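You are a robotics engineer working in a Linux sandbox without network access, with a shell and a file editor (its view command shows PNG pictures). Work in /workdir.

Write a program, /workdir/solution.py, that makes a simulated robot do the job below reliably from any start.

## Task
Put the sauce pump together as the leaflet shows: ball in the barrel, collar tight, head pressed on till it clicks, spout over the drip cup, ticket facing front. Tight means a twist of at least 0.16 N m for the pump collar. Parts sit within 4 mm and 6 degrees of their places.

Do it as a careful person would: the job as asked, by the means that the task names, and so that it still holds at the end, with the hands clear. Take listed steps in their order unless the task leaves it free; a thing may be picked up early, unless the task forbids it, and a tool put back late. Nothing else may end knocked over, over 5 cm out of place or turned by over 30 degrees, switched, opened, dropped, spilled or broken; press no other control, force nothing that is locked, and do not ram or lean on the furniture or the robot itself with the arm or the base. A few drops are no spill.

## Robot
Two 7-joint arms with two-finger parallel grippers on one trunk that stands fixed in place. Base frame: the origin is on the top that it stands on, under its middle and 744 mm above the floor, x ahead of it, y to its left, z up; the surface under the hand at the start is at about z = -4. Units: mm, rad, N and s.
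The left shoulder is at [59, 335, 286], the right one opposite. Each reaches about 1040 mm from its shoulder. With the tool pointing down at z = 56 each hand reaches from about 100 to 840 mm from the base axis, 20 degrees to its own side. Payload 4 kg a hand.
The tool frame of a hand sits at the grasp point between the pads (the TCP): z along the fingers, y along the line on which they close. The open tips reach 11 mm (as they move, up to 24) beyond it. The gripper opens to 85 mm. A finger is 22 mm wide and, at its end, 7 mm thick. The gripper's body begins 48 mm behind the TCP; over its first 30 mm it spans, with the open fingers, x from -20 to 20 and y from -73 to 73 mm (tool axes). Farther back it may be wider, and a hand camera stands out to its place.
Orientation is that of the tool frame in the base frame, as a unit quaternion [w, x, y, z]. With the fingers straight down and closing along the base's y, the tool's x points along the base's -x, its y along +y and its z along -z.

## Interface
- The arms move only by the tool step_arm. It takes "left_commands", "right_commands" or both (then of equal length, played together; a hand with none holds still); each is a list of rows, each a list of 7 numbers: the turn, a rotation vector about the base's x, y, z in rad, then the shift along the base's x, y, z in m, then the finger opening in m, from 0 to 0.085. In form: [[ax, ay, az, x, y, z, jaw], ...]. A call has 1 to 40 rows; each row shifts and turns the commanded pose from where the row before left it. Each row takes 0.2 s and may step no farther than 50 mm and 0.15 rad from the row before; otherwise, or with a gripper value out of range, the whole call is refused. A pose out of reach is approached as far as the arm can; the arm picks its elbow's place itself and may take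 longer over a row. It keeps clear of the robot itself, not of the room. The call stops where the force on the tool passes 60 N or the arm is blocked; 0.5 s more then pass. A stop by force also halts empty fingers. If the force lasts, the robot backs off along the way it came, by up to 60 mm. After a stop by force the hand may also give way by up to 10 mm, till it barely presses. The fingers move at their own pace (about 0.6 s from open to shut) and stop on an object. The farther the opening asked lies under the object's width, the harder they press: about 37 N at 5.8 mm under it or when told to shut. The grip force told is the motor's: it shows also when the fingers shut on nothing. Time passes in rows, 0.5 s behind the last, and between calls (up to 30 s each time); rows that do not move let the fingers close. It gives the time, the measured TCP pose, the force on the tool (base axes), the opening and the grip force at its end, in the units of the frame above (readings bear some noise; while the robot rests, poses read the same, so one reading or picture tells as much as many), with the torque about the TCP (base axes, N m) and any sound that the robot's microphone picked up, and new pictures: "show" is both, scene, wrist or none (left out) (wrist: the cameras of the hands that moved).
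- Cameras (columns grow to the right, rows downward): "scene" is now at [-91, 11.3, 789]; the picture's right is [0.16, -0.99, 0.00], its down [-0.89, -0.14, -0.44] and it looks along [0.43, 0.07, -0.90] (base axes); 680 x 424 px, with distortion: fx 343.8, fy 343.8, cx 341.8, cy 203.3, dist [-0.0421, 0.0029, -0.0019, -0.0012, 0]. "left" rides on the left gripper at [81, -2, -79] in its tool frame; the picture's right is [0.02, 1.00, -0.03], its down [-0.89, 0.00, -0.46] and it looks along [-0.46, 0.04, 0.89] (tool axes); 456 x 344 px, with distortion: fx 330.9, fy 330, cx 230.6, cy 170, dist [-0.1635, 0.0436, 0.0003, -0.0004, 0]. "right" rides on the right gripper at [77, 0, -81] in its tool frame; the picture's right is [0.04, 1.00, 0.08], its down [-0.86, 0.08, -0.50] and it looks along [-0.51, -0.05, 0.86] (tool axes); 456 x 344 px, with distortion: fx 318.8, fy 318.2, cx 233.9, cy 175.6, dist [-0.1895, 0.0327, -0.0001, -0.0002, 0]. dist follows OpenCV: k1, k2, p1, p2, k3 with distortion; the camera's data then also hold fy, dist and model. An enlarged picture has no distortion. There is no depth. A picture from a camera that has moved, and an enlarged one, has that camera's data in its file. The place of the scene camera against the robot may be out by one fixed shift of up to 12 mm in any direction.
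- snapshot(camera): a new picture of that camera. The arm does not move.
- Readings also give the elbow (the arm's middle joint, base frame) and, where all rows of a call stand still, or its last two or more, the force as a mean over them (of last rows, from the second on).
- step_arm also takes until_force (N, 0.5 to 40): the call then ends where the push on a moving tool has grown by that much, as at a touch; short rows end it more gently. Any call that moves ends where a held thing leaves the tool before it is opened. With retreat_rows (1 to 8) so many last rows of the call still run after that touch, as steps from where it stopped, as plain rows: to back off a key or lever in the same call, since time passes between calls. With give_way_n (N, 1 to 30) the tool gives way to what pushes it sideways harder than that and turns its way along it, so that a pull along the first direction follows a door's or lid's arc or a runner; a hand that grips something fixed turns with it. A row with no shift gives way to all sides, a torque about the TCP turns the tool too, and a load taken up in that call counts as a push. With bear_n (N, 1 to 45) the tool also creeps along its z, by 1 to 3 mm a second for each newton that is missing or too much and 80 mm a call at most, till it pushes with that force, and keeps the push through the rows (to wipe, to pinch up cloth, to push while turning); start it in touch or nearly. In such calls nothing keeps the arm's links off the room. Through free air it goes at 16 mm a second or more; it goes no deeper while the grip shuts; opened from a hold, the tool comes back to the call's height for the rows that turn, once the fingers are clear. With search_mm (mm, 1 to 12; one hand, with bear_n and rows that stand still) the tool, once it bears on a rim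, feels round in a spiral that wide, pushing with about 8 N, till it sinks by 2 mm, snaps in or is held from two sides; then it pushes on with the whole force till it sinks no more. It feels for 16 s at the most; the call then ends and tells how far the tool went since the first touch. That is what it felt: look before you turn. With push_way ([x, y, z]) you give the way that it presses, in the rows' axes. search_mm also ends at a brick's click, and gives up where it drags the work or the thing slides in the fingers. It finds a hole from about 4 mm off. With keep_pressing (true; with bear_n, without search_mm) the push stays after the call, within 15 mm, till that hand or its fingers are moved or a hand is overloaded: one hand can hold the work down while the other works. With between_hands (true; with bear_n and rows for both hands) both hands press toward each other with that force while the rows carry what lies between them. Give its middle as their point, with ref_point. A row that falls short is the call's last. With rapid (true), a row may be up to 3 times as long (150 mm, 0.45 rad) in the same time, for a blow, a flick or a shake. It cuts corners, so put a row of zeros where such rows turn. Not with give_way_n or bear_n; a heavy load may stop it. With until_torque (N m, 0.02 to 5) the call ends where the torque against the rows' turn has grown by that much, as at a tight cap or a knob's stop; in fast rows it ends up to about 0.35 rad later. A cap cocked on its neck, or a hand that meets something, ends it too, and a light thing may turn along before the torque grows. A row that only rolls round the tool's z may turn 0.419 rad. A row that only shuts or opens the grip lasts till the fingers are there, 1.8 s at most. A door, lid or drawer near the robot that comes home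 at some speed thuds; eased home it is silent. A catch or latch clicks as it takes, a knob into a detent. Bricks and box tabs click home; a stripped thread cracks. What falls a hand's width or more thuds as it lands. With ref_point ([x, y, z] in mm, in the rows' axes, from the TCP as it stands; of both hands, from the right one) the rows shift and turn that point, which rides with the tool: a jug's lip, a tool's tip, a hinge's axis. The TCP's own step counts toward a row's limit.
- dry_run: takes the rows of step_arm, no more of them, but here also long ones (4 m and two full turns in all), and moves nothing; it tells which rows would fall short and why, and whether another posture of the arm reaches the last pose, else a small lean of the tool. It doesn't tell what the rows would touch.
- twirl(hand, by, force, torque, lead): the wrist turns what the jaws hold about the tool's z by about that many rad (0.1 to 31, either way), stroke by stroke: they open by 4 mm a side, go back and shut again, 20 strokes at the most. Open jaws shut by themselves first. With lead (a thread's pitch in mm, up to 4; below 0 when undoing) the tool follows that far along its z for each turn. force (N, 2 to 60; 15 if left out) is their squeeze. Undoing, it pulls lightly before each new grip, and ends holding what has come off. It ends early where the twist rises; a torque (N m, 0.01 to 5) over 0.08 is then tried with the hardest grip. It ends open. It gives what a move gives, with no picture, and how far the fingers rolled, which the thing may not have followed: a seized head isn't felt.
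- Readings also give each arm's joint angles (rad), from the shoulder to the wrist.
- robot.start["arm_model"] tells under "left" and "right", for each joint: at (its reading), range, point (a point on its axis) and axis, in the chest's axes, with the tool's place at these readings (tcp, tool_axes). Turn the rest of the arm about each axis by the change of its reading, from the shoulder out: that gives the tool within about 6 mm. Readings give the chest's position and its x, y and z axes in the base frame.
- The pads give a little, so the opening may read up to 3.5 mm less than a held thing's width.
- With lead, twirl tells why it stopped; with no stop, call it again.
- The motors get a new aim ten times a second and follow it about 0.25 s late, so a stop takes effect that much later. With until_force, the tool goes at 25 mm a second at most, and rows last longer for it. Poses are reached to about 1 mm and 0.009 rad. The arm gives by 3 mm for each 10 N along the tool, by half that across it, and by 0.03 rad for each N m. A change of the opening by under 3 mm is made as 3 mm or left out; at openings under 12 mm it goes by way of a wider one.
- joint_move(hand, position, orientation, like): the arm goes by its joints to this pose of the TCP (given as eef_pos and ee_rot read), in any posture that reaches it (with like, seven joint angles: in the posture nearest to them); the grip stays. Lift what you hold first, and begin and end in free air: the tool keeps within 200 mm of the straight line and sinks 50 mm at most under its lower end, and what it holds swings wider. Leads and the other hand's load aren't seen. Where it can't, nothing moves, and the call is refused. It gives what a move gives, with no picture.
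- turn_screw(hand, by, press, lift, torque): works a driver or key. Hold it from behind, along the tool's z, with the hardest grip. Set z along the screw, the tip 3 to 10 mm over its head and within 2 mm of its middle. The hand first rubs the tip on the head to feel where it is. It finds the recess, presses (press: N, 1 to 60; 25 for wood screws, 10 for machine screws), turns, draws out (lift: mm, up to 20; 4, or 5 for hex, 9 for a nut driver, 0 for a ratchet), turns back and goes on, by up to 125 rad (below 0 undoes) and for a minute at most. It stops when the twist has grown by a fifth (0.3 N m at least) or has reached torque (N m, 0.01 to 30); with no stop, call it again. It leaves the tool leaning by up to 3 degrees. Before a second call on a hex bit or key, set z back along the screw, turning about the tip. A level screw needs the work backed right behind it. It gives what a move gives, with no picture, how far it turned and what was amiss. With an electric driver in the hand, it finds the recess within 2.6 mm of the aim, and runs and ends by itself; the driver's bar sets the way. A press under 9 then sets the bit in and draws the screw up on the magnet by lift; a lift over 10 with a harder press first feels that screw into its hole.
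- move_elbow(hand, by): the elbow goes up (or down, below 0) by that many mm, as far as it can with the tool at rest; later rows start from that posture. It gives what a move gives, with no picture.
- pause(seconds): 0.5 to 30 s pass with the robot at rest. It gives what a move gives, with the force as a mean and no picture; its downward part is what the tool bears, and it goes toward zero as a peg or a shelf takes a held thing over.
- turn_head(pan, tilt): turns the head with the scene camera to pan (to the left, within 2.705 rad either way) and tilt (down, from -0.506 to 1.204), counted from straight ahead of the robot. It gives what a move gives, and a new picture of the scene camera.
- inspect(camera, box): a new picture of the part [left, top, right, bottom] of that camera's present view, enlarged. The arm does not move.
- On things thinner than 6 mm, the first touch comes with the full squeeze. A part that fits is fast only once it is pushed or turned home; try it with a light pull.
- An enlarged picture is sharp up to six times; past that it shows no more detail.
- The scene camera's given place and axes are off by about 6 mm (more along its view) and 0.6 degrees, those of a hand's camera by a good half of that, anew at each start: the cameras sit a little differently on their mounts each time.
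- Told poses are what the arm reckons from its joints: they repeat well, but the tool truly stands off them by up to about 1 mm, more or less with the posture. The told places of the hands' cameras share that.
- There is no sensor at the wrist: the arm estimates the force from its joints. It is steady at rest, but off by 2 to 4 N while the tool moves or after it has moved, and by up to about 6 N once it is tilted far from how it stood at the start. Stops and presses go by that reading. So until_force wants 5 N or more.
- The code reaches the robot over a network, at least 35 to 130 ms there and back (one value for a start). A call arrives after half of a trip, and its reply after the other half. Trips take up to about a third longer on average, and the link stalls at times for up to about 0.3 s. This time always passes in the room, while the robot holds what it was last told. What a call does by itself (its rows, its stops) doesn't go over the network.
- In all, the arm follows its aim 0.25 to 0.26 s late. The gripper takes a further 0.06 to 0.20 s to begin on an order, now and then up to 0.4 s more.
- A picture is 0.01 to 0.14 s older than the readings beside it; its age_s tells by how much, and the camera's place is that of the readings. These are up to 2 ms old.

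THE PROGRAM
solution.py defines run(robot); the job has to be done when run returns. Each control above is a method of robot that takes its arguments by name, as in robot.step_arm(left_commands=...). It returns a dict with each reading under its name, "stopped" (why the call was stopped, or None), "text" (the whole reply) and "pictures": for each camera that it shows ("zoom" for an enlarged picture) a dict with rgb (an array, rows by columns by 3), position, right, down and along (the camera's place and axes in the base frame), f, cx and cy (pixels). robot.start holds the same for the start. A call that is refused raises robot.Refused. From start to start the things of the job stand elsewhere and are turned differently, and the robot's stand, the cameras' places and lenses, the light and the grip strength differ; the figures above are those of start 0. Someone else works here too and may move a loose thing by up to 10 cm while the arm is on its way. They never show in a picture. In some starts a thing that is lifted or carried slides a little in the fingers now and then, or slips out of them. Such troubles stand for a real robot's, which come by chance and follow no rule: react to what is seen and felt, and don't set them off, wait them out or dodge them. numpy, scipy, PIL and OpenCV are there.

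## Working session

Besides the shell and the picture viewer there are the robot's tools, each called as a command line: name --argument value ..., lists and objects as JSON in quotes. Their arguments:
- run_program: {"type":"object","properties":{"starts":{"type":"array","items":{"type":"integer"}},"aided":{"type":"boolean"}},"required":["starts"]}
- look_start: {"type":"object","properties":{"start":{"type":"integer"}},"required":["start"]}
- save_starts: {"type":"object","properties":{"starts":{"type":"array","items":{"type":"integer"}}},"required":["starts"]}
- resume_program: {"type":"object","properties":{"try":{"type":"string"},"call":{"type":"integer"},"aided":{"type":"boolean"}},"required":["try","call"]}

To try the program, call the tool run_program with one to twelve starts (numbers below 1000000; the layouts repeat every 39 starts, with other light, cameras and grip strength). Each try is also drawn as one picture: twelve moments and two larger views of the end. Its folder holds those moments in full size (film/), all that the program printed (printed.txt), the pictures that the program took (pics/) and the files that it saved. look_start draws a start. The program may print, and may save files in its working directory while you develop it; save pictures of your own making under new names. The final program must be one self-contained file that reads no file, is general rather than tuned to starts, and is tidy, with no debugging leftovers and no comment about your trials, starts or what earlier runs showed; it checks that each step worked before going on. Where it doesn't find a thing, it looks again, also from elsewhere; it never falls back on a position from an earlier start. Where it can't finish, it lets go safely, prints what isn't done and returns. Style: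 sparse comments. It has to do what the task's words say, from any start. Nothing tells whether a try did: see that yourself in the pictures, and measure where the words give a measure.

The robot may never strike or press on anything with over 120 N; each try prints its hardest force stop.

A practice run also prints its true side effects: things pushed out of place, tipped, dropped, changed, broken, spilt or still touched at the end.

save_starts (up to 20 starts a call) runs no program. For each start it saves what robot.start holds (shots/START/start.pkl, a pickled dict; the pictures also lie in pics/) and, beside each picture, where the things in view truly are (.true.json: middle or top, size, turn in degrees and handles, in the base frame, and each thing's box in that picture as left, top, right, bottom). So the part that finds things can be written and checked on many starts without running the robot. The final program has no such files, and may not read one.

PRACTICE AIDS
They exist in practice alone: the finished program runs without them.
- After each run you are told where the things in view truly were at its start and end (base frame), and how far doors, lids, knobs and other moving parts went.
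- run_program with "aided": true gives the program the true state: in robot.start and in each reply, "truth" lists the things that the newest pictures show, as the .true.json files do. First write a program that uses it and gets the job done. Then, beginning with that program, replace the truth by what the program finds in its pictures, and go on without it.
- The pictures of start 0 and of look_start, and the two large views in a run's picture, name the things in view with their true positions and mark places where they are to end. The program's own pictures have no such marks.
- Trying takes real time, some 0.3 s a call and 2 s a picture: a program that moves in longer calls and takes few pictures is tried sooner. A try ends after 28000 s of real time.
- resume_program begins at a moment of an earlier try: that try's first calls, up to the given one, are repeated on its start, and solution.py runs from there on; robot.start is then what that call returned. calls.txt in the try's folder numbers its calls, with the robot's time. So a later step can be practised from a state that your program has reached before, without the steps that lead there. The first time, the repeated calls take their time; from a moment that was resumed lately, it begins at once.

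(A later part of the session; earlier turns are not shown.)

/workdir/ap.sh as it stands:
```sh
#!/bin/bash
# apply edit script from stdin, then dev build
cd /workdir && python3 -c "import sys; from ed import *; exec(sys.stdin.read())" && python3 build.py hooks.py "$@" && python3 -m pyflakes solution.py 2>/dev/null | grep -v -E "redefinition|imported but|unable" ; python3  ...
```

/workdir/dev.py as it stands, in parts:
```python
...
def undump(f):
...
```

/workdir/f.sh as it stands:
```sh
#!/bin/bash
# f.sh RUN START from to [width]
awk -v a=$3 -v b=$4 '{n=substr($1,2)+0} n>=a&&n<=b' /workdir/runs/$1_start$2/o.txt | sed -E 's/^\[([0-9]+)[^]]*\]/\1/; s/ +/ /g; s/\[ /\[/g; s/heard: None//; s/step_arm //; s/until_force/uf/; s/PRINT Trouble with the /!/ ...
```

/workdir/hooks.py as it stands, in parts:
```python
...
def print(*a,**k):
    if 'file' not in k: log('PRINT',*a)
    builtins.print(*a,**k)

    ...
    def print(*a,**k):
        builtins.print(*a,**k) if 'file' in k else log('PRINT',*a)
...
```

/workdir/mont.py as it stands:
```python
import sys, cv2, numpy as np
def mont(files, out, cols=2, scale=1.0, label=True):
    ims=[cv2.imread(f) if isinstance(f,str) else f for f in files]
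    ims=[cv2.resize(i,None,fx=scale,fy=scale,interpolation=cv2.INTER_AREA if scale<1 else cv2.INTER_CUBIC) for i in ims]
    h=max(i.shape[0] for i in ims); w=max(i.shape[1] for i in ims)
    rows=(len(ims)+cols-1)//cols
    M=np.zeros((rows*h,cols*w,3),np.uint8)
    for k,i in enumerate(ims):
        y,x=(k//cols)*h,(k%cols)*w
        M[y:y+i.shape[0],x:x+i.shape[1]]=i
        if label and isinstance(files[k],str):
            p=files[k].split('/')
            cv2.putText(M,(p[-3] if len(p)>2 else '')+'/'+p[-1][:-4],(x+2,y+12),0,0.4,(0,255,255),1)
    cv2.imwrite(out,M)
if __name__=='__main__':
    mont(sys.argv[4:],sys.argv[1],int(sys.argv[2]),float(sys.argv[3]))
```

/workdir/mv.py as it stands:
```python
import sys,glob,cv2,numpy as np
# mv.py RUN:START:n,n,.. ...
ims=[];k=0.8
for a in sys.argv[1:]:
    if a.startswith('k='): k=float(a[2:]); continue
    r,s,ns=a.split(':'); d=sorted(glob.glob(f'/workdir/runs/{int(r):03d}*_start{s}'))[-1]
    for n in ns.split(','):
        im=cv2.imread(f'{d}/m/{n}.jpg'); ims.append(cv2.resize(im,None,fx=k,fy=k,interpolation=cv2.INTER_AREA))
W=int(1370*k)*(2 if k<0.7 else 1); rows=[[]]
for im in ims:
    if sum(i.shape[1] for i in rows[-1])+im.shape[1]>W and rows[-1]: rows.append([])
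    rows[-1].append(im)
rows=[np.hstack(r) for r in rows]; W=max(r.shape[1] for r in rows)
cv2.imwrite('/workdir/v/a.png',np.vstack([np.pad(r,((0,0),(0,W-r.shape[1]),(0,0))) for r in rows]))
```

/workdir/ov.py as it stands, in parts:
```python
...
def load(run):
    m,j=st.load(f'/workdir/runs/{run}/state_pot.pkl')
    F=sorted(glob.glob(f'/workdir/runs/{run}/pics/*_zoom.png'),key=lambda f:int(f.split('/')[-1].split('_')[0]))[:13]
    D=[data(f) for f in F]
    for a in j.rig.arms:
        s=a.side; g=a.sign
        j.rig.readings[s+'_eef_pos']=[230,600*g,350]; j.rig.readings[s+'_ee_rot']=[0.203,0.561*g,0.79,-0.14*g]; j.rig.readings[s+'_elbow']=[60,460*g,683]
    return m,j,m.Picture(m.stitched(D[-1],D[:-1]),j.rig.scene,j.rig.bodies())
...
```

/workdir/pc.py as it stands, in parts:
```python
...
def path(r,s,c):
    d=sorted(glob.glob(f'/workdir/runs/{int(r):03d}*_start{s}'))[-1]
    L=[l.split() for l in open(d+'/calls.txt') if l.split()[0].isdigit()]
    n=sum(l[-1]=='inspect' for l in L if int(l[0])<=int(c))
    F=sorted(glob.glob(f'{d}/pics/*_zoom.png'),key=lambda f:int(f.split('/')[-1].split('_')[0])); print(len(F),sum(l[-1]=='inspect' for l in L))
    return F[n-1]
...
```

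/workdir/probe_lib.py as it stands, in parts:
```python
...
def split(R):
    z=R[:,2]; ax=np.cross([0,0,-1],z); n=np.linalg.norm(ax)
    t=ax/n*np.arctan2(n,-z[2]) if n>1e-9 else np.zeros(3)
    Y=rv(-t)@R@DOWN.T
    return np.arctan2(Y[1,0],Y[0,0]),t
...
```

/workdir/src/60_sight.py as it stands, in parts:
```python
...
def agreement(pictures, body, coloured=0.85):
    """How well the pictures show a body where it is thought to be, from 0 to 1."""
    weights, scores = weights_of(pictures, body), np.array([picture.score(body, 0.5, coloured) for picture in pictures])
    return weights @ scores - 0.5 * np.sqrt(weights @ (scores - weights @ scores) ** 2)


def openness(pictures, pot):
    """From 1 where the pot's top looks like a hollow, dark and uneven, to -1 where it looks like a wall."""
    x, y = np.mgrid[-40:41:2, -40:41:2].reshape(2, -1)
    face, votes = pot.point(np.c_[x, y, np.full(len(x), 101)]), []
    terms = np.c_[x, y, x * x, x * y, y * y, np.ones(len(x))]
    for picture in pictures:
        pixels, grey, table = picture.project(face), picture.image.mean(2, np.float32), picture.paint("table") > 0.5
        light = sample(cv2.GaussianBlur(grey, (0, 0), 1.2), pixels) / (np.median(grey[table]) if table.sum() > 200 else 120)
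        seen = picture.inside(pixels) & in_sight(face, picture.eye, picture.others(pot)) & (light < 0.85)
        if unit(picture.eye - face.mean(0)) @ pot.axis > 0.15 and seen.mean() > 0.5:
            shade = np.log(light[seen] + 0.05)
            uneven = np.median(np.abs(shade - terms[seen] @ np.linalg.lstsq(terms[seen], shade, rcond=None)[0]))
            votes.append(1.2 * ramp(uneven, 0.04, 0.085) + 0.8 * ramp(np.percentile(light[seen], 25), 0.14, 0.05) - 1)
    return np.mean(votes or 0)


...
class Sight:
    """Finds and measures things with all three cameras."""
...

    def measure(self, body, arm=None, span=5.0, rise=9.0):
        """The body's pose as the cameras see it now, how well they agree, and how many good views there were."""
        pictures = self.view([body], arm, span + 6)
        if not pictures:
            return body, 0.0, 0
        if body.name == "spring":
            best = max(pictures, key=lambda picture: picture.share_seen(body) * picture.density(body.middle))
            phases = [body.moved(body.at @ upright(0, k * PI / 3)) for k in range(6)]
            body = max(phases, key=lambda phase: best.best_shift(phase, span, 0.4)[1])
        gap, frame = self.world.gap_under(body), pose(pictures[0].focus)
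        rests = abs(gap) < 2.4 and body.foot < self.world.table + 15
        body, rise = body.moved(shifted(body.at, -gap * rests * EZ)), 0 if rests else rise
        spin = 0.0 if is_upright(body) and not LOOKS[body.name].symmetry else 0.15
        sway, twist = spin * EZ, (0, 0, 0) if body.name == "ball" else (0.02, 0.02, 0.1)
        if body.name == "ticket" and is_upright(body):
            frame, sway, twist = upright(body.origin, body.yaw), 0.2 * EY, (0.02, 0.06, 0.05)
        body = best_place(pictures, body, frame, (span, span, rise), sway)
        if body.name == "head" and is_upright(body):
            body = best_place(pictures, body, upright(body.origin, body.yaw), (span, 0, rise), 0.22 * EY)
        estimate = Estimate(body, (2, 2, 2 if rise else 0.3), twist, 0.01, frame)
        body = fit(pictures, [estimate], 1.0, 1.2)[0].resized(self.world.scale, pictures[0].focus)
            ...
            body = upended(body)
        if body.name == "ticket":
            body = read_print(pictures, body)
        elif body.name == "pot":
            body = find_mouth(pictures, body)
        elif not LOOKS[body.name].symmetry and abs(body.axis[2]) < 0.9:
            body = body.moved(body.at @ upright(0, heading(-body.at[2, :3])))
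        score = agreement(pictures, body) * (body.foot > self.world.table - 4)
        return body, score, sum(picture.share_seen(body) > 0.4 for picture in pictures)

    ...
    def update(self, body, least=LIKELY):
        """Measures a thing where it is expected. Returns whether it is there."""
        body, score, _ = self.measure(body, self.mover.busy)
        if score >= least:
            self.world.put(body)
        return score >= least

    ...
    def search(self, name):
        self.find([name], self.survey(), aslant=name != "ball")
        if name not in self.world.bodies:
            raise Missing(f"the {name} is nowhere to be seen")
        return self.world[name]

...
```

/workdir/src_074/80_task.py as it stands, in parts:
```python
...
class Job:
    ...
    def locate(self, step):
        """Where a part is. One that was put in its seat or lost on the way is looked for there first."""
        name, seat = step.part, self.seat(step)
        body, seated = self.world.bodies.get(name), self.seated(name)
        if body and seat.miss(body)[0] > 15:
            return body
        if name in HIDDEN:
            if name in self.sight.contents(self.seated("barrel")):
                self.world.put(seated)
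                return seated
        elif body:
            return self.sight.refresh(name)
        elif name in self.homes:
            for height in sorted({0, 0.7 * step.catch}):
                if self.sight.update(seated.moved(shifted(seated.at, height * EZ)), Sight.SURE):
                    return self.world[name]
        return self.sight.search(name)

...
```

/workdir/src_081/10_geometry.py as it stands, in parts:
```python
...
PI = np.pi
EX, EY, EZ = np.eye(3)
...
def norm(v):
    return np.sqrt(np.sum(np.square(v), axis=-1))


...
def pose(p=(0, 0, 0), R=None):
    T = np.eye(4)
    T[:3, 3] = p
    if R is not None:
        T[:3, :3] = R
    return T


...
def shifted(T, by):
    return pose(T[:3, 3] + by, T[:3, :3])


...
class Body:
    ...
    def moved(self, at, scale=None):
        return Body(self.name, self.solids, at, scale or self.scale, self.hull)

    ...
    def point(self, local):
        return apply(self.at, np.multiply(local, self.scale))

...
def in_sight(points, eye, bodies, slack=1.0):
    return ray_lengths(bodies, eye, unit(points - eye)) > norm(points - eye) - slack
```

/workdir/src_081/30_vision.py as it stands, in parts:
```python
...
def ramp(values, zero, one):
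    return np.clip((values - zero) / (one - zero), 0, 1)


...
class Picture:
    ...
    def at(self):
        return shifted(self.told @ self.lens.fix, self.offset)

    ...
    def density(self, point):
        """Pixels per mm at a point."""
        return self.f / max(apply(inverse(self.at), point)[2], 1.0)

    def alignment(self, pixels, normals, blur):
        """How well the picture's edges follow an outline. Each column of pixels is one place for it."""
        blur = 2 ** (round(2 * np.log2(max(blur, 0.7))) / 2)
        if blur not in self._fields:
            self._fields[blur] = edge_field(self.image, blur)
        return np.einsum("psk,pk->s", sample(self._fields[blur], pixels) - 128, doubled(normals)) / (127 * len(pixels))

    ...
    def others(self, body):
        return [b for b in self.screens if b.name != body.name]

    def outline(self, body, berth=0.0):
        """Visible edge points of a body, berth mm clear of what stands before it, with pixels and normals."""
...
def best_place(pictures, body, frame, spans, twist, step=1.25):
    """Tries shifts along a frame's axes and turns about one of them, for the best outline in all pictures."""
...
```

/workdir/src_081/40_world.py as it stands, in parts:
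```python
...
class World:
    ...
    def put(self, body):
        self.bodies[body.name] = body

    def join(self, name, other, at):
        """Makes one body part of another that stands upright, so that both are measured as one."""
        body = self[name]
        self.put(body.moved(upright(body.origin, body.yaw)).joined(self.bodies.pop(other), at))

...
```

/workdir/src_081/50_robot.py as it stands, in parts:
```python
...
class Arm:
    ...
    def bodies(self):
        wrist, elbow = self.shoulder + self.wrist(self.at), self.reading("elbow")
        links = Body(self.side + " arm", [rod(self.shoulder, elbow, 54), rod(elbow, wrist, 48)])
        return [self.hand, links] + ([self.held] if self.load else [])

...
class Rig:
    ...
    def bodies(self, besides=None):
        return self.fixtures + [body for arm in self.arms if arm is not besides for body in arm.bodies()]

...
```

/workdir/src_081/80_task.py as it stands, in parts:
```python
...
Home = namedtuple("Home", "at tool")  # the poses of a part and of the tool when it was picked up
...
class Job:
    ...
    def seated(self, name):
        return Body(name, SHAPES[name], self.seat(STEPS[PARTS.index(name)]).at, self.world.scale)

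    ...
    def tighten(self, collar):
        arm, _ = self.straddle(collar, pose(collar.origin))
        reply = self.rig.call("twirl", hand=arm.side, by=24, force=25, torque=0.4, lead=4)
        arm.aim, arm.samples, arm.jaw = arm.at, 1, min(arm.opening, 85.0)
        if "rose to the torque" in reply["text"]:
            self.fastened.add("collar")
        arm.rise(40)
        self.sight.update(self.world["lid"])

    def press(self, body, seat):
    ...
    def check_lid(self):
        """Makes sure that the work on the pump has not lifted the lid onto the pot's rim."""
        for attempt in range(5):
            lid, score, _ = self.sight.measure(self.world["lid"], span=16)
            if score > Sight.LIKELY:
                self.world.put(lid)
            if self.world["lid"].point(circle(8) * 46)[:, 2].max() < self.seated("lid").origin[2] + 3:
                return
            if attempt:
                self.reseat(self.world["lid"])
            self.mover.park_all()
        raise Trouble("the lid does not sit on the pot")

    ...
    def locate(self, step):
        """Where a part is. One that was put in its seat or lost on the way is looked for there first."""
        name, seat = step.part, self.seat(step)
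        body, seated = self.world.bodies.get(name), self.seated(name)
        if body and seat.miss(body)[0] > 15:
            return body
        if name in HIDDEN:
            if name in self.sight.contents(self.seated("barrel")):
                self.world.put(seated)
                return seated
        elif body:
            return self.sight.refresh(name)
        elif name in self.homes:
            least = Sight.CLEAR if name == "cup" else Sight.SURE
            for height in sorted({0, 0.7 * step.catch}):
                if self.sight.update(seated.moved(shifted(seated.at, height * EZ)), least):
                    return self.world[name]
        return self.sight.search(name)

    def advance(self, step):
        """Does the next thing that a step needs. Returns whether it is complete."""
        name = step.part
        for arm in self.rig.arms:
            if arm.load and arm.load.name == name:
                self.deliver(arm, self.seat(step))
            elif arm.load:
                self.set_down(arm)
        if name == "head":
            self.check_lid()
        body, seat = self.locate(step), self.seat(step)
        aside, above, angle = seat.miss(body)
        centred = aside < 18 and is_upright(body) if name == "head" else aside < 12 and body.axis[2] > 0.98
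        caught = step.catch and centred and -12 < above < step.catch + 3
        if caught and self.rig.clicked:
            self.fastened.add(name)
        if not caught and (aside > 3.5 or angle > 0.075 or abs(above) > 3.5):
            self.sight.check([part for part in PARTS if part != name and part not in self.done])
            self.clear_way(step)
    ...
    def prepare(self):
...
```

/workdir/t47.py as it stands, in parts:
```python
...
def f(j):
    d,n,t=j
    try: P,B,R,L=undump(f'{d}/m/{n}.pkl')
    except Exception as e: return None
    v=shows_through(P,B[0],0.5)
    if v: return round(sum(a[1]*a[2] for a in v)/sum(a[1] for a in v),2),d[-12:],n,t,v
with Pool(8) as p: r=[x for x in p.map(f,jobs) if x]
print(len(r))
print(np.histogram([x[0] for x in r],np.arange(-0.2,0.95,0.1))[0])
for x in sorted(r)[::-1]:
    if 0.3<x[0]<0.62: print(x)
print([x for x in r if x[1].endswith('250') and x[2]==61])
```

```bash
cd /workdir && python3 - <<'EOF'
s=open('t47.py').read()
s=s.replace("if v: return round(sum(a[1]*a[2] for a in v)/sum(a[1] for a in v),2),d[-12:],n,t,v","if v: return round(sum(a[1]*a[2] for a in v)/(20+sum(a[1] for a in v)),2),d[-12:],n,t,v,round(float(norm((B[0].middle-[b for b in P[0].screens if b.name=='stand'][0].point((-95,0,0)))[:2])))")
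s=s[:s.index('print(np.hist')]+"""
for x in sorted(r)[::-1]:
    if x[0]>0.25 and x[5]>14 or 0.32<x[0]<0.5: print(x)
"""
open('t47.py','w').write(s)
EOF
python3 t47.py; ./f.sh 082 255 380 530 140 | head -60
```

```text
191
(0.46, '074_start219', 10, 0.55, [('s', 74, 0.55), ('l', 65, 0.3), ('r', 58, 0.68)], 2)
(0.35, '067_start140', 9, 0.53, [('s', 26, 0.66), ('l', 32, 0.31)], 1)
(0.33, '074_start219', 87, 0.3, [('l', 53, 0.04), ('r', 172, 0.46)], 1)
381 left {'uf': 8.0} pos [396.2, 214.1, 161.2] F [0.4, 0.1, 2.6] open 65.5 stop: 
382 twirl left {'hand': 'left', 'by': 24, 'force': 25, 'torque': 0.4, 'lead': 4} pos [396.0, 216.9, 160.9] F [0.3, 0.9, 1.5] open 74.2 stop:
386 m55 lid 0.15 s-0.00/-0.00@0.3 l0.32/0.37@0.5 r0.15/0.18@0.4 at [396.2 215.7 109.1] tilt 0.4
389 m56 collar 0.38 s0.47/0.62@0.7 l0.31/0.51@0.9 r0.55/0.61@0.9 at [395.4 217.4 138.6] tilt 179.4
389 m57 collar 0.61 s0.69/0.85@0.6 l0.57/0.77@0.9 r0.65/0.73@0.8 at [395.4 217.4 138.6] tilt 0.6
389 m58 collar 0.61 s0.69/0.85@0.6 l0.57/0.77@0.9 r0.65/0.73@0.8 at [395.4 217.4 138.6] tilt 0.6
389 miss collar 4.0 1.4 0.6
390 DRY left hand would fall short: row 3, 4 (row 3: joint 6, 7 at its end (1 is at the shoulder); short by 52.0 mm and 0.0 rad; another pos
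391 DRY left hand would fall short: row 3 (row 3: joint 6, 7 at its end (1 is at the shoulder); short by 32.0 mm and 0.052 rad; another post
392 DRY left hand would fall short: row 3, 4 (row 3: joint 6, 7 at its end (1 is at the shoulder); short by 75.0 mm and 0.105 rad; another p
393 DRY left hand would fall short: row 2, 3, 4 (row 2: joint 6, 7 at its end (1 is at the shoulder); short by 51.0 mm and 0.0 rad; another 
399 left {'uf': 8.0} pos [395.0, 217.2, 161.0] F [0.4, -0.5, 1.0] open 65.9 stop: 
400 twirl left {'hand': 'left', 'by': 24, 'force': 25, 'torque': 0.4, 'lead': 4} pos [394.8, 218.8, 162.9] F [-1.1, 0.5, 2.7] open 74.2 stop
404 m59 lid 0.20 s0.18/0.23@0.4 l0.28/0.32@0.5 r0.17/0.21@0.4 at [395. 212.9 109.4] tilt 0.2
407 m60 collar 0.36 s0.47/0.55@0.7 l0.29/0.48@0.9 r0.53/0.61@0.9 at [395.4 213.7 138.9] tilt 179.3
407 m61 collar 0.58 s0.62/0.74@0.7 l0.54/0.76@0.8 r0.60/0.68@0.8 at [395.4 213.7 138.9] tilt 0.7
407 m62 collar 0.58 s0.62/0.74@0.7 l0.54/0.76@0.8 r0.60/0.68@0.8 at [395.4 213.7 138.9] tilt 0.7
407 miss collar 1.3 1.8 0.7
408 DRY left hand would fall short: row 2, 3, 4 (row 2: joint 6, 7 at its end (1 is at the shoulder); short by 27.0 mm and 0.0 rad; another 
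409 DRY left hand would fall short: row 2, 3, 4 (row 2: joint 6, 7 at its end (1 is at the shoulder); short by 57.0 mm and 0.0 rad; another 
410 DRY left hand would fall short: row 2, 3, 4 (row 2: joint 6, 7 at its end (1 is at the shoulder); short by 58.0 mm and 0.0 rad; another 
411 DRY left hand would fall short: row 2, 3, 4 (row 2: joint 6, 7 at its end (1 is at the shoulder); short by 118.0 mm and 0.0 rad; another
418 left {'uf': 8.0} pos [394.9, 213.6, 161.3] F [0.2, -0.6, 2.2] open 65.9 stop: 
419 twirl left {'hand': 'left', 'by': 24, 'force': 25, 'torque': 0.4, 'lead': 4} pos [392.2, 211.7, 162.7] F [-1.0, -2.8, 1.7] open 74.2 sto
423 m63 lid 0.23 s0.20/0.25@0.4 l0.26/0.32@0.5 r0.21/0.25@0.4 at [393. 212.8 107.7] tilt 1.8
426 m64 collar 0.38 s0.44/0.52@0.7 l0.32/0.53@0.9 r0.56/0.63@0.9 at [391.6 209.6 138.2] tilt 176.0
426 m65 collar 0.59 s0.63/0.76@0.7 l0.56/0.77@0.9 r0.57/0.64@0.9 at [391.6 209.6 138.2] tilt 4.0
426 m66 collar 0.59 s0.63/0.76@0.7 l0.56/0.77@0.9 r0.57/0.64@0.9 at [391.6 209.6 138.2] tilt 4.0
426 miss collar 5.4 1.0 4.0
426 STEP head
429 m67 lid 0.41 s0.45/0.53@0.8 l0.46/0.55@1.0 r0.34/0.39@0.8 at [390.9 208.9 108.7] tilt 4.3
436 m68 lid 0.41 s0.43/0.55@0.9 l0.41/0.55@0.8 r0.36/0.41@0.8 at [390.1 207.6 109.4] tilt 4.5
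436 plan collar 2.8r left cost 7.0 grip 0.5 tilt 4 roll -0.1
440 left {'uf': 8.0} pos [392.9, 210.4, 160.7] F [1.5, -1.6, 2.2] open 64.1 stop: 
443 left {'uf': 6.0} pos [399.3, 211.8, 161.2] F [0.7, -0.5, 1.1] open 50.0 TOUCH 
444 left {'bear_n': 10.0, 'search_mm': 3, 'push_way': [0, 0, -1]} pos [399.2, 209.1, 160.2] F [-0.1, -2.1, 8.5] open 50.0 stop: 
454 m69 lid 0.41 s0.46/0.59@1.0 l0.43/0.53@0.8 r0.34/0.42@0.8 at [398.5 208.7 110. ] tilt 0.6
454 plan collar 3.0r left cost 7.0 grip 0.5 tilt 1 roll -0.0
458 left {'uf': 8.0} pos [399.0, 208.9, 159.5] F [-0.8, -0.4, 1.3] open 64.4 stop: 
461 left {'uf': 6.0} pos [398.7, 211.9, 160.7] F [1.5, -0.2, -1.2] open 49.3 TOUCH 
462 left {'bear_n': 10.0, 'search_mm': 3, 'push_way': [0, 0, -1]} pos [398.5, 209.4, 159.7] F [0.8, -1.1, 7.1] open 49.0 stop: 
472 m70 lid 0.39 s0.42/0.55@1.0 l0.42/0.52@0.8 r0.33/0.41@0.8 at [397.3 209. 110.2] tilt 1.1
472 plan collar 2.8r left cost 7.0 grip 0.5 tilt 1 roll 0.2
476 left {'uf': 8.0} pos [398.3, 209.7, 160.9] F [1.0, -0.5, 3.0] open 64.1 stop: 
479 left {'uf': 6.0} pos [399.4, 211.7, 160.8] F [-1.0, -0.6, 3.3] open 50.4 TOUCH 
480 left {'bear_n': 10.0, 'search_mm': 3, 'push_way': [0, 0, -1]} pos [398.1, 209.5, 160.1] F [2.0, -1.3, 4.5] open 50.4 stop: 
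490 m71 lid 0.44 s0.44/0.57@1.0 l0.45/0.56@0.8 r0.41/0.51@0.8 at [397.2 209. 110.1] tilt 0.1
490 plan collar 3.2r left cost 7.0 grip 0.5 tilt 0 roll -0.0
494 left {'uf': 8.0} pos [397.4, 209.3, 160.8] F [-1.9, 0.3, 3.0] open 64.4 stop: 
497 left {'uf': 6.0} pos [399.5, 212.5, 160.7] F [-0.5, 0.3, 2.7] open 49.0 TOUCH 
498 left {'bear_n': 10.0, 'search_mm': 3, 'push_way': [0, 0, -1]} pos [397.9, 209.9, 160.2] F [-1.0, -0.8, 7.1] open 49.0 stop: 
505 !head: the lid does not sit on the pot.
508 m72 lid 0.40 s0.42/0.57@1.0 l0.42/0.54@0.8 r0.34/0.44@0.8 at [397.4 209.8 110.2] tilt 0.1
511 m73 lid 0.44 s0.42/0.55@1.0 l0.44/0.55@0.8 r0.45/0.52@0.8 at [397.4 209.8 110.3] tilt 0.1
511 plan collar 3.0r left cost 7.0 grip 0.5 tilt 0 roll -0.0
515 left {'uf': 8.0} pos [398.1, 209.5, 161.1] F [0.6, 0.0, 3.0] open 64.1 stop: 
518 left {'uf': 6.0} pos [398.9, 212.0, 160.8] F [-1.1, -0.9, 1.6] open 49.3 TOUCH 
519 left {'bear_n': 10.0, 'search_mm': 3, 'push_way': [0, 0, -1]} pos [398.5, 209.2, 159.9] F [0.6, -0.1, 8.8] open 49.0 stop: 
529 m74 lid 0.46 s0.47/0.59@1.0 l0.47/0.56@0.8 r0.42/0.51@0.8 at [397.7 208.8 110.1] tilt 0.3
529 plan collar 3.2r left cost 7.0 grip 0.5 tilt 0 roll -0.0
```

```bash
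cd /workdir && ./f.sh 082 255 355 381 150 | grep -v "tilt 17"; grep -A1 -E "^(382|400|419) twirl" runs/082_start255/texts.txt | cut -c1-420; for n in 381 382 400 419; do grep -A25 "^$n " runs/082_start255/texts.txt | grep -m2 -E "left_joint angles|left_ee_rot" | tr '\n' ' '; echo; done;  ./f.sh 082 255 530 620 130 | grep -E "lid|bear"
```

```text
357 m47 lid 0.31 s0.34/0.43@0.5 l0.36/0.42@0.5 r0.20/0.25@0.3 at [398.5 215.8 108.7] tilt 0.1
360 m49 collar 0.56 s0.51/0.75@0.8 l0.52/0.78@0.8 r0.59/0.69@0.8 at [397.2 215.4 138.5] tilt 0.3
360 m50 collar 0.56 s0.51/0.75@0.8 l0.52/0.78@0.8 r0.59/0.69@0.8 at [397.2 215.4 138.5] tilt 0.3
360 miss collar 1.6 1.1 0.3
364 left {'uf': 8.0} pos [397.9, 214.7, 160.9] F [-1.0, -1.2, 2.3] open 65.9 stop: 
365 twirl left {'hand': 'left', 'by': 24, 'force': 25, 'torque': 0.4, 'lead': 4} pos [396.0, 216.2, 161.7] F [1.1, -1.8, 0.8] open 73.4 stop: 
369 m51 lid 0.31 s0.21/0.24@0.3 l0.35/0.40@0.5 r0.35/0.42@0.4 at [396.9 212.6 108.6] tilt 0.6
372 m53 collar 0.58 s0.69/0.84@0.6 l0.55/0.77@0.8 r0.58/0.66@0.9 at [396.8 214.2 138.6] tilt 0.5
372 m54 collar 0.58 s0.69/0.84@0.6 l0.55/0.77@0.8 r0.58/0.66@0.9 at [396.8 214.2 138.6] tilt 0.5
372 miss collar 0.6 1.4 0.5
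373 DRY left hand would fall short: row 3 (row 3: joint 6, 7 at its end (1 is at the shoulder); short by 24.0 mm and 0.0 rad; another posture of the a
381 left {'uf': 8.0} pos [396.2, 214.1, 161.2] F [0.4, 0.1, 2.6] open 65.5 stop: 
382 twirl {'hand': 'left', 'by': 24, 'force': 25, 'torque': 0.4, 'lead': 4} t: 585.3
left_eef_pos: [396.0, 216.9, 160.9]
--
400 twirl {'hand': 'left', 'by': 24, 'force': 25, 'torque': 0.4, 'lead': 4} t: 668.2
left_eef_pos: [394.8, 218.8, 162.9]
--
419 twirl {'hand': 'left', 'by': 24, 'force': 25, 'torque': 0.4, 'lead': 4} t: 704.1
left_eef_pos: [392.2, 211.7, 162.7]
left_ee_rot: [0.002, 0.991, -0.13, -0.001] left_joint angles: [-0.272, 0.426, -0.791, 2.0, 0.386, 0.871, -0.466] 
left_ee_rot: [0.003, 0.608, 0.794, -0.007] left_joint angles: [-0.567, 0.983, -1.625, 1.998, 1.002, 1.367, 3.06] 
left_ee_rot: [0.005, 0.676, 0.737, 0.003] left_joint angles: [-0.513, 1.196, -1.84, 2.011, 1.129, 1.635, 3.063] 
left_ee_rot: [-0.01, -0.657, 0.754, 0.003] left_joint angles: [-0.496, 0.632, -1.223, 1.988, 0.679, 1.037, 0.661] 
537 left {'bear_n': 10.0, 'search_mm': 3, 'push_way': [0, 0, -1]} pos [399.0, 209.4, 159.9] F [0.5, -0.2, 6.4] open 49.0 stop: 
547 m75 lid 0.41 s0.43/0.56@1.0 l0.44/0.53@0.8 r0.35/0.43@0.8 at [398. 209.3 110.1] tilt 0.4
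555 left {'bear_n': 10.0, 'search_mm': 3, 'push_way': [0, 0, -1]} pos [398.2, 209.0, 159.8] F [1.7, -1.6, 7.1] open 49.0 stop: 
565 m76 lid 0.39 s0.43/0.56@1.0 l0.40/0.51@0.8 r0.32/0.41@0.8 at [397.8 208.6 110.2] tilt 0.2
573 left {'bear_n': 10.0, 'search_mm': 3, 'push_way': [0, 0, -1]} pos [397.9, 209.9, 160.6] F [1.4, -1.8, 6.9] open 48.2 stop: 
580 !head: the lid does not sit on the pot.
583 m77 lid 0.42 s0.42/0.53@1.0 l0.45/0.55@0.8 r0.37/0.45@0.8 at [397.5 209.6 110.4] tilt 0.1
586 m78 lid 0.62 s0.66/0.73@1.0 l0.58/0.68@0.9 r0.62/0.69@0.8 at [397.5 209.6 110.2] tilt 0.1
602 m79 lid 0.70 s0.76/0.85@1.0 l0.68/0.78@0.8 r0.65/0.72@0.8 at [398.3 211.9 104.4] tilt 0.0
620 slide [-0.5 -0.3 -0.9] [0. -0.7 -0.4]
```

```bash
cd /workdir && python3 - <<'EOF'
import re,glob
for d in sorted(glob.glob('runs/08[12]_start*')+glob.glob('runs/0[67][127]_start*')):
    try: t=open(d+'/texts.txt').read()
    except: continue
    B=re.split(r'\n(?=\d+ (?:step_arm|inspect|dry_run|joint_move|twirl|turn_head|pause))',t); out=[]
    for a,blk in zip(B,B[1:]):
        if blk.split()[1]=='twirl':
            s=re.search("'hand': '(\w+)",blk)[1]
            j=eval(re.search(s+r'_joint angles: (\[.*\])',a)[1]); k=eval(re.search(s+r'_joint angles: (\[.*\])',blk)[1])
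            txt=[l for l in blk.split('\n')[1:] if 'rad' in l]
            if d.endswith('255'): print(txt)
            m=re.search(r'([\d.]+) rad',txt[0]); st=re.search(r'(\d+) stroke',txt[0])
            out.append(f"{s[0]} {m[1]}/{st and st[1]}{'T' if 'rose to the torque' in blk else ''} j3 {j[2]:.1f}>{k[2]:.1f}")
    if out: print(d[-3:],' | '.join(out))
EOF
./f.sh 082 255 586 602 130
```

```text
586 m78 lid 0.62 s0.66/0.73@1.0 l0.58/0.68@0.9 r0.62/0.69@0.8 at [397.5 209.6 110.2] tilt 0.1
586 plan collar 3.2r left cost 7.0 grip 0.5 tilt 0 roll -0.0
590 left {'uf': 8.0} pos [398.3, 210.1, 160.2] F [0.1, -0.3, 1.9] open 64.1 stop: 
593 left {'uf': 6.0} pos [398.5, 212.4, 154.7] F [0.5, -0.7, 0.9] open 49.0 TOUCH 
602 m79 lid 0.70 s0.76/0.85@1.0 l0.68/0.78@0.8 r0.65/0.72@0.8 at [398.3 211.9 104.4] tilt 0.0
602 miss head 429.4 -181.7 6.2<stdin>:8: SyntaxWarning: invalid escape sequence '\w'
Traceback (most recent call last):
  File "<stdin>", line 12, in <module>
IndexError: list index out of range
```

```bash
cd /workdir && grep -A22 -E "^(365|382|419) twirl" runs/082_start255/texts.txt | grep -vE "^(left|right|chest|head)" | cut -c1-400
```

```text
365 twirl {'hand': 'left', 'by': 24, 'force': 25, 'torque': 0.4, 'lead': 4} t: 497.7
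fingers rolled: 15.882
--
382 twirl {'hand': 'left', 'by': 24, 'force': 25, 'torque': 0.4, 'lead': 4} t: 585.3
fingers rolled: 16.755
--
419 twirl {'hand': 'left', 'by': 24, 'force': 25, 'torque': 0.4, 'lead': 4} t: 704.1
fingers rolled: 1.361
```

```bash
cd /workdir && cat > tw.py <<'EOF'
import re,glob,sys
for d in sorted(sum((glob.glob(f'runs/{r}_start*') for r in sys.argv[1:]),[])):
    try: t=open(d+'/texts.txt').read()
    except: continue
    B=re.split(r'\n(?=\d+ (?:step_arm|inspect|dry_run|joint_move|twirl|turn_head|pause))',t); out=[]
    for a,blk in zip(B,B[1:]):
        if blk.split()[1]=='twirl':
            s=re.search(r"'hand': '(\w+)",blk)[1]
            j=eval(re.search(s+r'_joint angles: (\[.*\])',a)[1]); k=eval(re.search(s+r'_joint angles: (\[.*\])',blk)[1])
            p=eval(re.search(s+r'_eef_pos: (\[.*\])',a)[1]); q=eval(re.search(s+r'_eef_pos: (\[.*\])',blk)[1])
            dt=float(re.search(r't: ([\d.]+)',blk)[1])-float(re.search(r't: ([\d.]+)',a)[1])
            m=re.search(r'rolled: ([-\d.]+)',blk)
            out.append(f"{s[0]} {float(m[1]):.1f}{'T' if 'rose to the torque' in blk else ''} {dt:.0f}s j3 {j[2]:.1f}>{k[2]:.1f} j7 {j[6]:.1f}>{k[6]:.1f} d {q[0]-p[0]:.0f},{q[1]-p[1]:.0f},{q[2]-p[2]:.0f}")
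    if out: print(d[-3:],' | '.join(out))
EOF
python3 tw.py 071 081 082; grep -A40 -E "^365 twirl" runs/082_start255/texts.txt | grep -vE "^(left|right|chest|head)" | cut -c1-400 | head -6
```

```text
163 l 16.8 66s j3 -0.5>-1.7 j7 -0.1>3.1 d -2,0,-10 | l 0.0T 12s j3 -0.9>-0.9 j7 -0.9>-0.8 d 1,-2,1
165 r 15.4T 74s j3 -1.0>0.2 j7 -0.5>-1.7 d -3,-1,-7
166 l 15.2T 74s j3 -0.4>-1.1 j7 -0.2>1.4 d -0,2,-8
168 l 13.9T 71s j3 -0.4>-0.8 j7 1.2>1.5 d -0,1,-7
172 r 13.7T 74s j3 0.5>0.7 j7 -0.4>-0.7 d -4,0,-5
174 r 15.9 65s j3 0.6>0.7 j7 0.3>-3.0 d -3,-1,-8 | r 2.1T 17s j3 0.0>0.3 j7 -0.3>-1.3 d -1,-2,-1
177 l 15.4T 74s j3 0.2>-1.0 j7 0.3>1.8 d -0,3,-8
242 r 15.7 67s j3 -0.3>1.5 j7 -1.0>-3.1 d 1,4,-8 | r 2.1T 17s j3 0.7>0.9 j7 1.6>0.4 d -0,-1,-1
243 r 15.4T 74s j3 -1.0>0.2 j7 -0.5>-1.8 d -3,0,-8
244 l 15.2T 74s j3 -0.3>-1.0 j7 -0.1>1.3 d -1,2,-8
245 l 16.8 65s j3 0.0>-1.1 j7 -0.6>3.0 d -1,2,-8 | l 0.5T 14s j3 -0.1>-0.0 j7 -0.7>-0.9 d -0,0,-0
246 l 14.0T 70s j3 -0.1>-0.6 j7 0.4>0.8 d -2,4,-7
247 r 13.2T 70s j3 -0.2>-0.2 j7 -0.5>-0.2 d -0,1,-7
248 r 16.8 66s j3 -0.0>0.7 j7 0.9>-3.0 d -3,0,-9 | r 0.2T 13s j3 -0.3>-0.3 j7 0.7>0.5 d -0,0,0
249 l 15.2T 73s j3 -0.2>-0.8 j7 0.4>1.8 d -0,1,-8
250 r 13.6T 74s j3 0.3>0.6 j7 -0.4>-0.6 d -2,-0,-7
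251 r 13.7T 72s j3 0.0>0.4 j7 0.2>-0.9 d -2,-2,-7
252 r 15.9 65s j3 -0.1>0.6 j7 -0.1>-3.1 d -2,-2,-7 | r 2.1T 17s j3 -0.1>0.2 j7 -0.4>-1.3 d 1,-0,-1
253 l 16.4T 76s j3 -0.3>-1.6 j7 -0.3>2.2 d -2,1,-8
254 l 15.0T 73s j3 -0.7>-1.1 j7 0.5>2.2 d -0,0,-8
255 l 16.2 78s j3 -0.2>-1.3 j7 0.1>2.5 d 0,4,-4 | l 15.9 66s j3 -0.6>-1.5 j7 0.4>3.1 d -2,2,1 | l 16.8 67s j3 -0.8>-1.6 j7 -0.5>3.1 d -0,3,-0 | l 13.6 63s j3 -0.8>-1.8 j7 -0.5>3.1 d -0,2,2 | l 1.4T 15s j3 -0.8>-1.2 j7 -0.8>0.7 d -3,-2,1
256 l 15.4T 73s j3 -0.8>-0.9 j7 -0.7>1.1 d -0,2,-7
257 r 15.5 65s j3 -0.2>0.5 j7 -0.3>-2.9 d -3,0,-9 | r 2.5T 17s j3 -0.2>0.3 j7 -0.3>-1.8 d -1,0,-1
365 twirl {'hand': 'left', 'by': 24, 'force': 25, 'torque': 0.4, 'lead': 4} t: 497.7
fingers rolled: 15.882
strokes: 6
366 step_arm {} t: 499.3
```

```bash
cd /workdir && ./f.sh 082 255 325 357 170 | grep -v "tilt 17"; grep -A40 -E "^353 twirl" runs/082_start255/texts.txt | grep -vE "^(left|right|chest|head)" | cut -c1-400 | head -5; grep -h -A40 -E "^[0-9]+ twirl" runs/082_start256/texts.txt | grep -vE "^(left|right|chest|head)" | cut -c1-400 | head -5; python3 mv.py k=0.7 082:255:46,47,55,69
```

```text
325 plan collar 0.3r left cost 2.7 grip 1.5 tilt 12 roll 0.1
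331 m41 collar 0.60 s0.81/0.85@0.7 l0.49/0.88@1.0 r0.77/0.85@1.0 at [250.6 50.2 16.3] tilt 0.5
331 m42 collar 0.60 s0.81/0.85@0.7 l0.49/0.88@1.0 r0.77/0.85@1.0 at [250.6 50.2 16.3] tilt 0.5
333 left {'uf': 8.0} pos [251.6, 49.2, 40.4] F [-0.4, -1.0, 2.4] open 64.1 stop: 
340 m43 collar 0.69 s0.65/0.71@0.6 l0.66/0.78@1.0 r0.69/0.72@0.6 at [397.5 212.8 217.3] tilt 0.7
340 slide [-0.3 -0.1 0.4] [0.7 0.2 -0.5]
342 left {'uf': 6.0} pos [400.0, 210.9, 167.2] F [-0.4, -0.1, 3.1] open 50.4 TOUCH 
347 m45 collar 0.62 s0.59/0.72@0.7 l0.60/0.81@0.9 r0.61/0.68@0.9 at [398.9 211.6 142.5] tilt 0.4
347 m46 collar 0.62 s0.59/0.72@0.7 l0.60/0.81@0.9 r0.61/0.68@0.9 at [398.9 211.6 142.5] tilt 0.4
347 miss collar 0.7 9.9 0.4
352 left {'uf': 8.0} pos [399.2, 211.4, 164.5] F [-0.7, -1.1, 3.4] open 64.4 stop: 
353 twirl left {'hand': 'left', 'by': 24, 'force': 25, 'torque': 0.4, 'lead': 4} pos [399.4, 215.1, 160.5] F [1.7, -2.0, 0.7] open 72.7 stop: 
357 m47 lid 0.31 s0.34/0.43@0.5 l0.36/0.42@0.5 r0.20/0.25@0.3 at [398.5 215.8 108.7] tilt 0.1
353 twirl {'hand': 'left', 'by': 24, 'force': 25, 'torque': 0.4, 'lead': 4} t: 418.5
fingers rolled: 16.249
strokes: 7
354 step_arm {} t: 419.9
334 twirl {'hand': 'left', 'by': 24, 'force': 25, 'torque': 0.4, 'lead': 4} t: 374.2
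fingers rolled: 15.359
strokes: 7
stopped: the twist at the wrist rose to the torque asked for
335 step_arm {} t: 375.6
```

View /workdir/v/a.png

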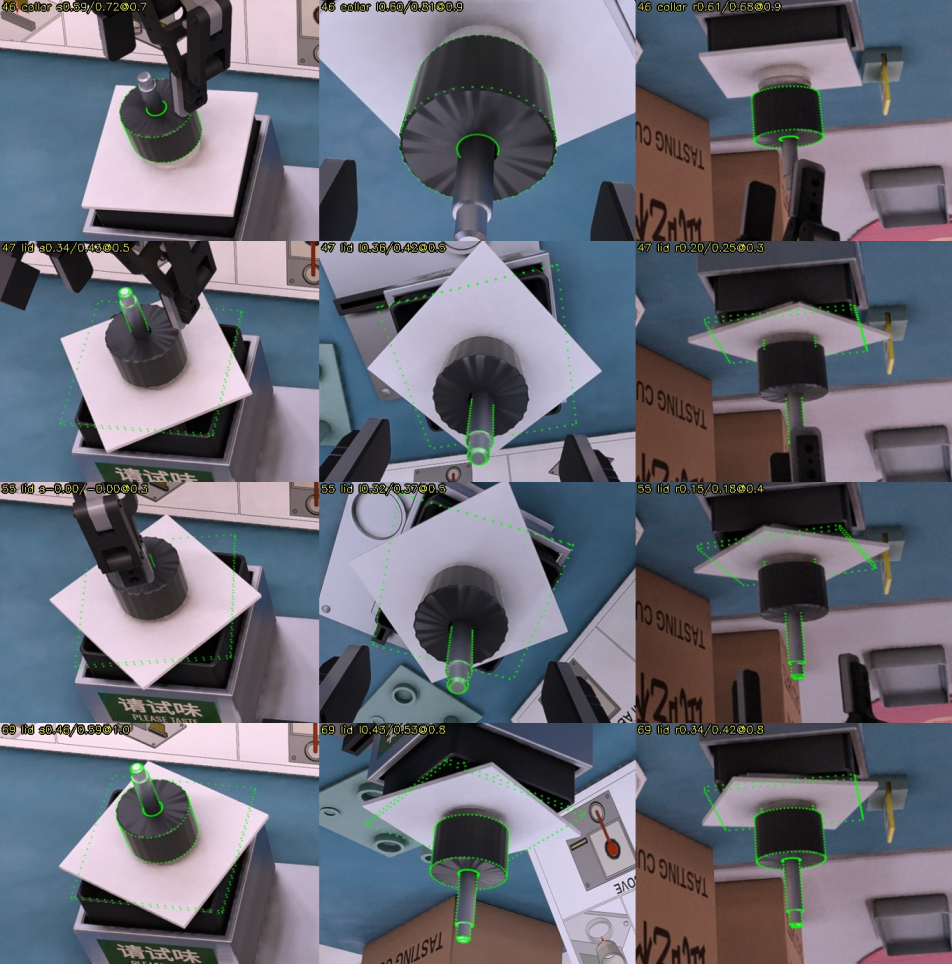

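```bash
cd /workdir; grep -h "torque=" src_039/* src_062/* probe*.py 2>/dev/null | cut -c1-160; sed -n '/^def best_place/,/^class Estimate/p' src/30_vision.py; grep -h -o "twirl.*" runs/0[0-3]*/o.txt 2>/dev/null | grep -o "'force.*}" | sort | uniq -c
```

```text
        reply = self.rig.call("twirl", hand=arm.side, by=24, force=25, torque=0.4, lead=4)
        reply = self.rig.call("twirl", hand=arm.side, by=24, force=25, torque=0.4, lead=4)
def best_place(pictures, body, frame, spans, twist, step=1.25):
    """Tries shifts along a frame's axes and turns about one of them, for the best outline in all pictures."""
    lever = norm(np.cross(apply(inverse(frame), body.corners), unit(twist))).max()
    turns = steps(norm(twist), 1.5 * step / max(lever, 1))
    shifts = np.array(list(itertools.product(*(steps(span, step) for span in spans)))) @ frame[:3, :3].T
    bodies = [body.moved(frame @ pose(R=turn(unit(twist) * angle)) @ inverse(frame) @ body.at) for angle in turns]
    scores = -0.2 * np.abs(turns)[:, None] - 0.005 * norm(shifts)
    for picture, weight in zip(pictures, weights_of(pictures, body)):
        blur = 0.6 * step * picture.density(body.middle)
        for row, turned in zip(scores, bodies) if weight > 0.02 else ():
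            points, _, normals = (values[::len(values) // 90 + 1] for values in picture.outline(turned))
            if len(points) >= 12:
                row += weight * picture.alignment(picture.project(points[:, None] + shifts), normals, blur)
    row, column = np.unravel_index(scores.argmax(), scores.shape)
    return body.moved(shifted(bodies[row].at, shifts[column]))


class Estimate:
     58 'force': 25, 'torque': 0.4, 'lead': 4}
```

```bash
cd /workdir && python3 - <<'EOF'
import re,glob,numpy as np
for d in sorted(glob.glob('runs/082_start*'))[:8]:
    t=open(d+'/texts.txt').read(); o=[]
    for s in ('left','right'):
        v=np.array([eval(x) for x in re.findall(s+r'_torque: (\[.*\])',t)]); q=np.array([eval(x) for x in re.findall(s+r'_ee_rot: (\[.*\])',t)])
        k=np.hypot(q[:,0],q[:,3])<0.02
        o.append(np.percentile(v[k,2],[2,16,84,98]).round(2))
    print(d[-3:],*o)
EOF
cat > t48.py <<'EOF'
from dev import *
for n in (47,55,59,63,67,69,73,79):
    P,B,R,L=undump(f'runs/082_start255/m/{n}.pkl'); b=B[0]; t=time.time()
    for p in P: p.offset=np.zeros(3)
    c=best_place(P,b,pose(b.origin),(8,8,8),EZ*PI/4,4)
    t=time.time()-t
    c=best_place(P,c,pose(b.origin),(5,5,9),EZ*0.15)
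    print(n,round(agreement(P,b),2),round(agreement(P,c),2),np.degrees([b.yaw,c.yaw]),c.origin,round(t,1))
EOF
python3 t48.py
```

```text
250 [-0.04 -0.01  0.14  0.2 ] [-0.14 -0.1   0.03  0.07]
251 [-0.04 -0.04 -0.03 -0.03] [-0.12 -0.06  0.06  0.12]
252 [-0.2  -0.11  0.01  0.03] [-0.21 -0.03  0.2   0.3 ]
253 [-0.15 -0.1   0.05  0.2 ] [-0.05  0.01  0.26  0.34]
254 [-0.18 -0.15  0.07  0.16] [0.   0.02 0.17 0.28]
255 [-0.11 -0.01  0.18  0.27] [-0.01 -0.01 -0.01 -0.01]
256 [-0.23 -0.12  0.11  0.18] [0.01 0.06 0.15 0.16]
257 [-0.1  -0.08  0.1   0.15] [-0.1  -0.06  0.04  0.08]
47 0.09 0.74 [-5.39 26.54] [398.49 215.82 106.65] 0.2
55 0.02 0.82 [ 4.09 46.55] [396.2  216.95 105.78] 0.2
59 0.08 0.79 [  4.39 -22.97] [396.19 212.93 106.08] 0.2
63 0.08 0.64 [  2.5  -20.24] [390.35 208.91 104.42] 0.2
67 0.04 0.37 [  1.75 -20.93] [390.57 208.46 105.47] 0.2
69 0.06 0.37 [ -7.14 -28.22] [398.49 208.61 106.74] 0.2
73 0.05 0.37 [-12.16 -28.69] [397.39 208.53 106.98] 0.2
79 0.37 0.37 [-8.41 -6.99] [398.25 211.85 101.05] 0.2
```

```bash
cd /workdir && grep -n "rise=" src/*.py; ./ap.sh <<'EOF'
sub('60','''def openness(pictures, pot):''','''def transparency(pictures, body, behind):
    """How well the pictures show those edges of another thing that a body would hide, from 0 to 1."""
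    total, count = 0.0, 20
    for picture in map(copy, pictures):
        picture.screens = picture.others(body)
        points, pixels, normals = picture.outline(behind)
        hidden = ~in_sight(points, picture.eye, [body])
        if hidden.sum() > 12:
            blur = 0.35 * picture.density(body.middle)
            total += hidden.sum() * picture.alignment(pixels[hidden, None], normals[hidden], blur)[0]
            count += hidden.sum()
    return total / count


def openness(pictures, pot):''')
sub('60','''    def measure(self, body, arm=None, span=5.0, rise=9.0):''','''    def measure(self, body, arm=None, span=5.0, skew=0.0):''')
sub('60','''0 if rests else rise
''','''0 if rests else 9
        if skew:
            body = best_place(pictures, body, body.at, (span, span, rise), skew * EZ, 4)
''')
sub('60','''        return body, score, sum(picture.share''','''        if body.name == "cup":  # its empty ring on the stand looks much like it
            score *= ramp(transparency(pictures, body, self.world["stand"]), 0.58, 0.33)
        return body, score, sum(picture.share''')
sub('80','''        self.sight.update(self.world["lid"])
''','''        self.check_lid()
''')
sub('80','span=16)','span=16, skew=PI / 4)')
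sub('80','''height * EZ)), least):''','''height * EZ)), Sight.SURE):''')
sub('80','''            least = Sight.CLEAR if name == "cup" else Sight.SURE
''','')
EOF
python3 lint.py; cat > t49.py <<'EOF'
from dev import *
import glob,re,sys
from multiprocessing import Pool
jobs=[]
for d in sorted(glob.glob('runs/0[678]*_start*')):
    if not os.path.exists(d+'/o.txt'): continue
    L=open(d+'/o.txt').readlines()
    for l,l2 in zip(L,L[1:]):
        m=re.search(r'\] m(\d+) cup ([-\d.]+) (.*) at',l); k=re.search(r'miss cup ([\d.]+) \S+ ([\d.]+)',l2)
        if m and k and float(k[1])<3.5 and float(k[2])<4: jobs.append((d,int(m[1]),float(m[2]),m[3]))
def f(j):
    d,n,t,s=j
    try: P,B,R,L=undump(f'{d}/m/{n}.pkl')
    except Exception as e: return None
    st=[b for b in P[0].screens if b.name=='stand'][0]
    return round(float(transparency(P,B[0],st)),2),d[-12:],n,t,s,[round(float(transparency([p],B[0],st)),2) for p in P]
with Pool(8) as p: r=[x for x in p.map(f,jobs) if x]
print(len(r))
for x in sorted(r)[::-1][:8]: print(x)
print(sorted(len(x[5]) for x in r)[:10])
EOF
python3 t49.py
```

```text
src/60_sight.py:113:    def measure(self, body, arm=None, span=5.0, rise=9.0):
ARITY 2033 set()
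ARITY 2477 ', '.join((part for part in PARTS if part not in job.done))
UNDEF top self
unused []
stored only set()
self attrs unknown {'ROOM', 'catch', 'part', 'ALOFT', 'parent', 'WAYS', 'SURE', 'CLEAR', 'LIKELY', 'place'}
lines 2478 longest 127
92
(0.32, '063_start134', 63, 0.66, 'l0.70/0.70@1.0 r0.59/0.67@0.7', [0.41, 0.09])
(0.32, '063_start129', 127, 0.69, 'l0.70/0.71@1.0 r0.65/0.74@0.8', [0.41, 0.09])
(0.31, '082_start251', 69, 0.61, 's0.81/0.84@0.9 l0.56/0.79@0.9 r0.55/0.81@0.8', [0.49, 0.09, 0.16])
(0.31, '062_start119', 66, 0.65, 's0.85/0.86@0.9 l0.60/0.79@0.8 r0.60/0.79@0.8', [0.51, 0.12, 0.11])
(0.3, '081_start249', 66, 0.67, 's0.83/0.86@0.9 l0.64/0.84@0.8 r0.59/0.79@0.9', [0.45, 0.18, 0.13])
(0.3, '067_start136', 58, 0.64, 's0.84/0.85@0.9 l0.56/0.78@0.8 r0.62/0.79@0.8', [0.52, 0.15, 0.05])
(0.29, '071_start172', 63, 0.66, 's0.82/0.84@0.9 l0.62/0.79@0.8 r0.60/0.81@0.8', [0.5, 0.14, 0.06])
(0.29, '067_start143', 64, 0.69, 's0.85/0.86@0.9 l0.67/0.81@0.8 r0.59/0.82@0.8', [0.5, 0.12, 0.07])
[2, 2, 2, 2, 2, 2, 2, 2, 2, 2]
```

```bash
cd /workdir && python3 - <<'EOF'
import pickle,st,numpy as np
m,j=st.load('runs/082_start255/state_collar.pkl')
b=j.seated('collar'); j.homes['collar']=m.Home(j.world['collar'].at,j.world['collar'].at@m.pose((0,0,20),m.DOWN)); j.world.put(b.moved(m.shifted(b.at,np.array([0,3,5.]))))
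m.Job.prepare.__globals__['_reg']()
pickle.dump((j,353),open('runs/082_start255/state_353.pkl','wb'))
m,j=st.load('runs/082_start250/state_cup.pkl')
c=j.world.bodies.pop('cup'); j.homes['cup']=m.Home(c.at,c.at@m.pose((0,0,20),m.DOWN))
m.Job.prepare.__globals__['_reg']()
pickle.dump((j,468),open('runs/082_start250/state_468.pkl','wb'))
EOF
cp drop.off drop.json; echo "082_start255/state_353.pkl:collar 082_start250/state_468.pkl:cup" > resume.txt
```

```text
(no output)
```

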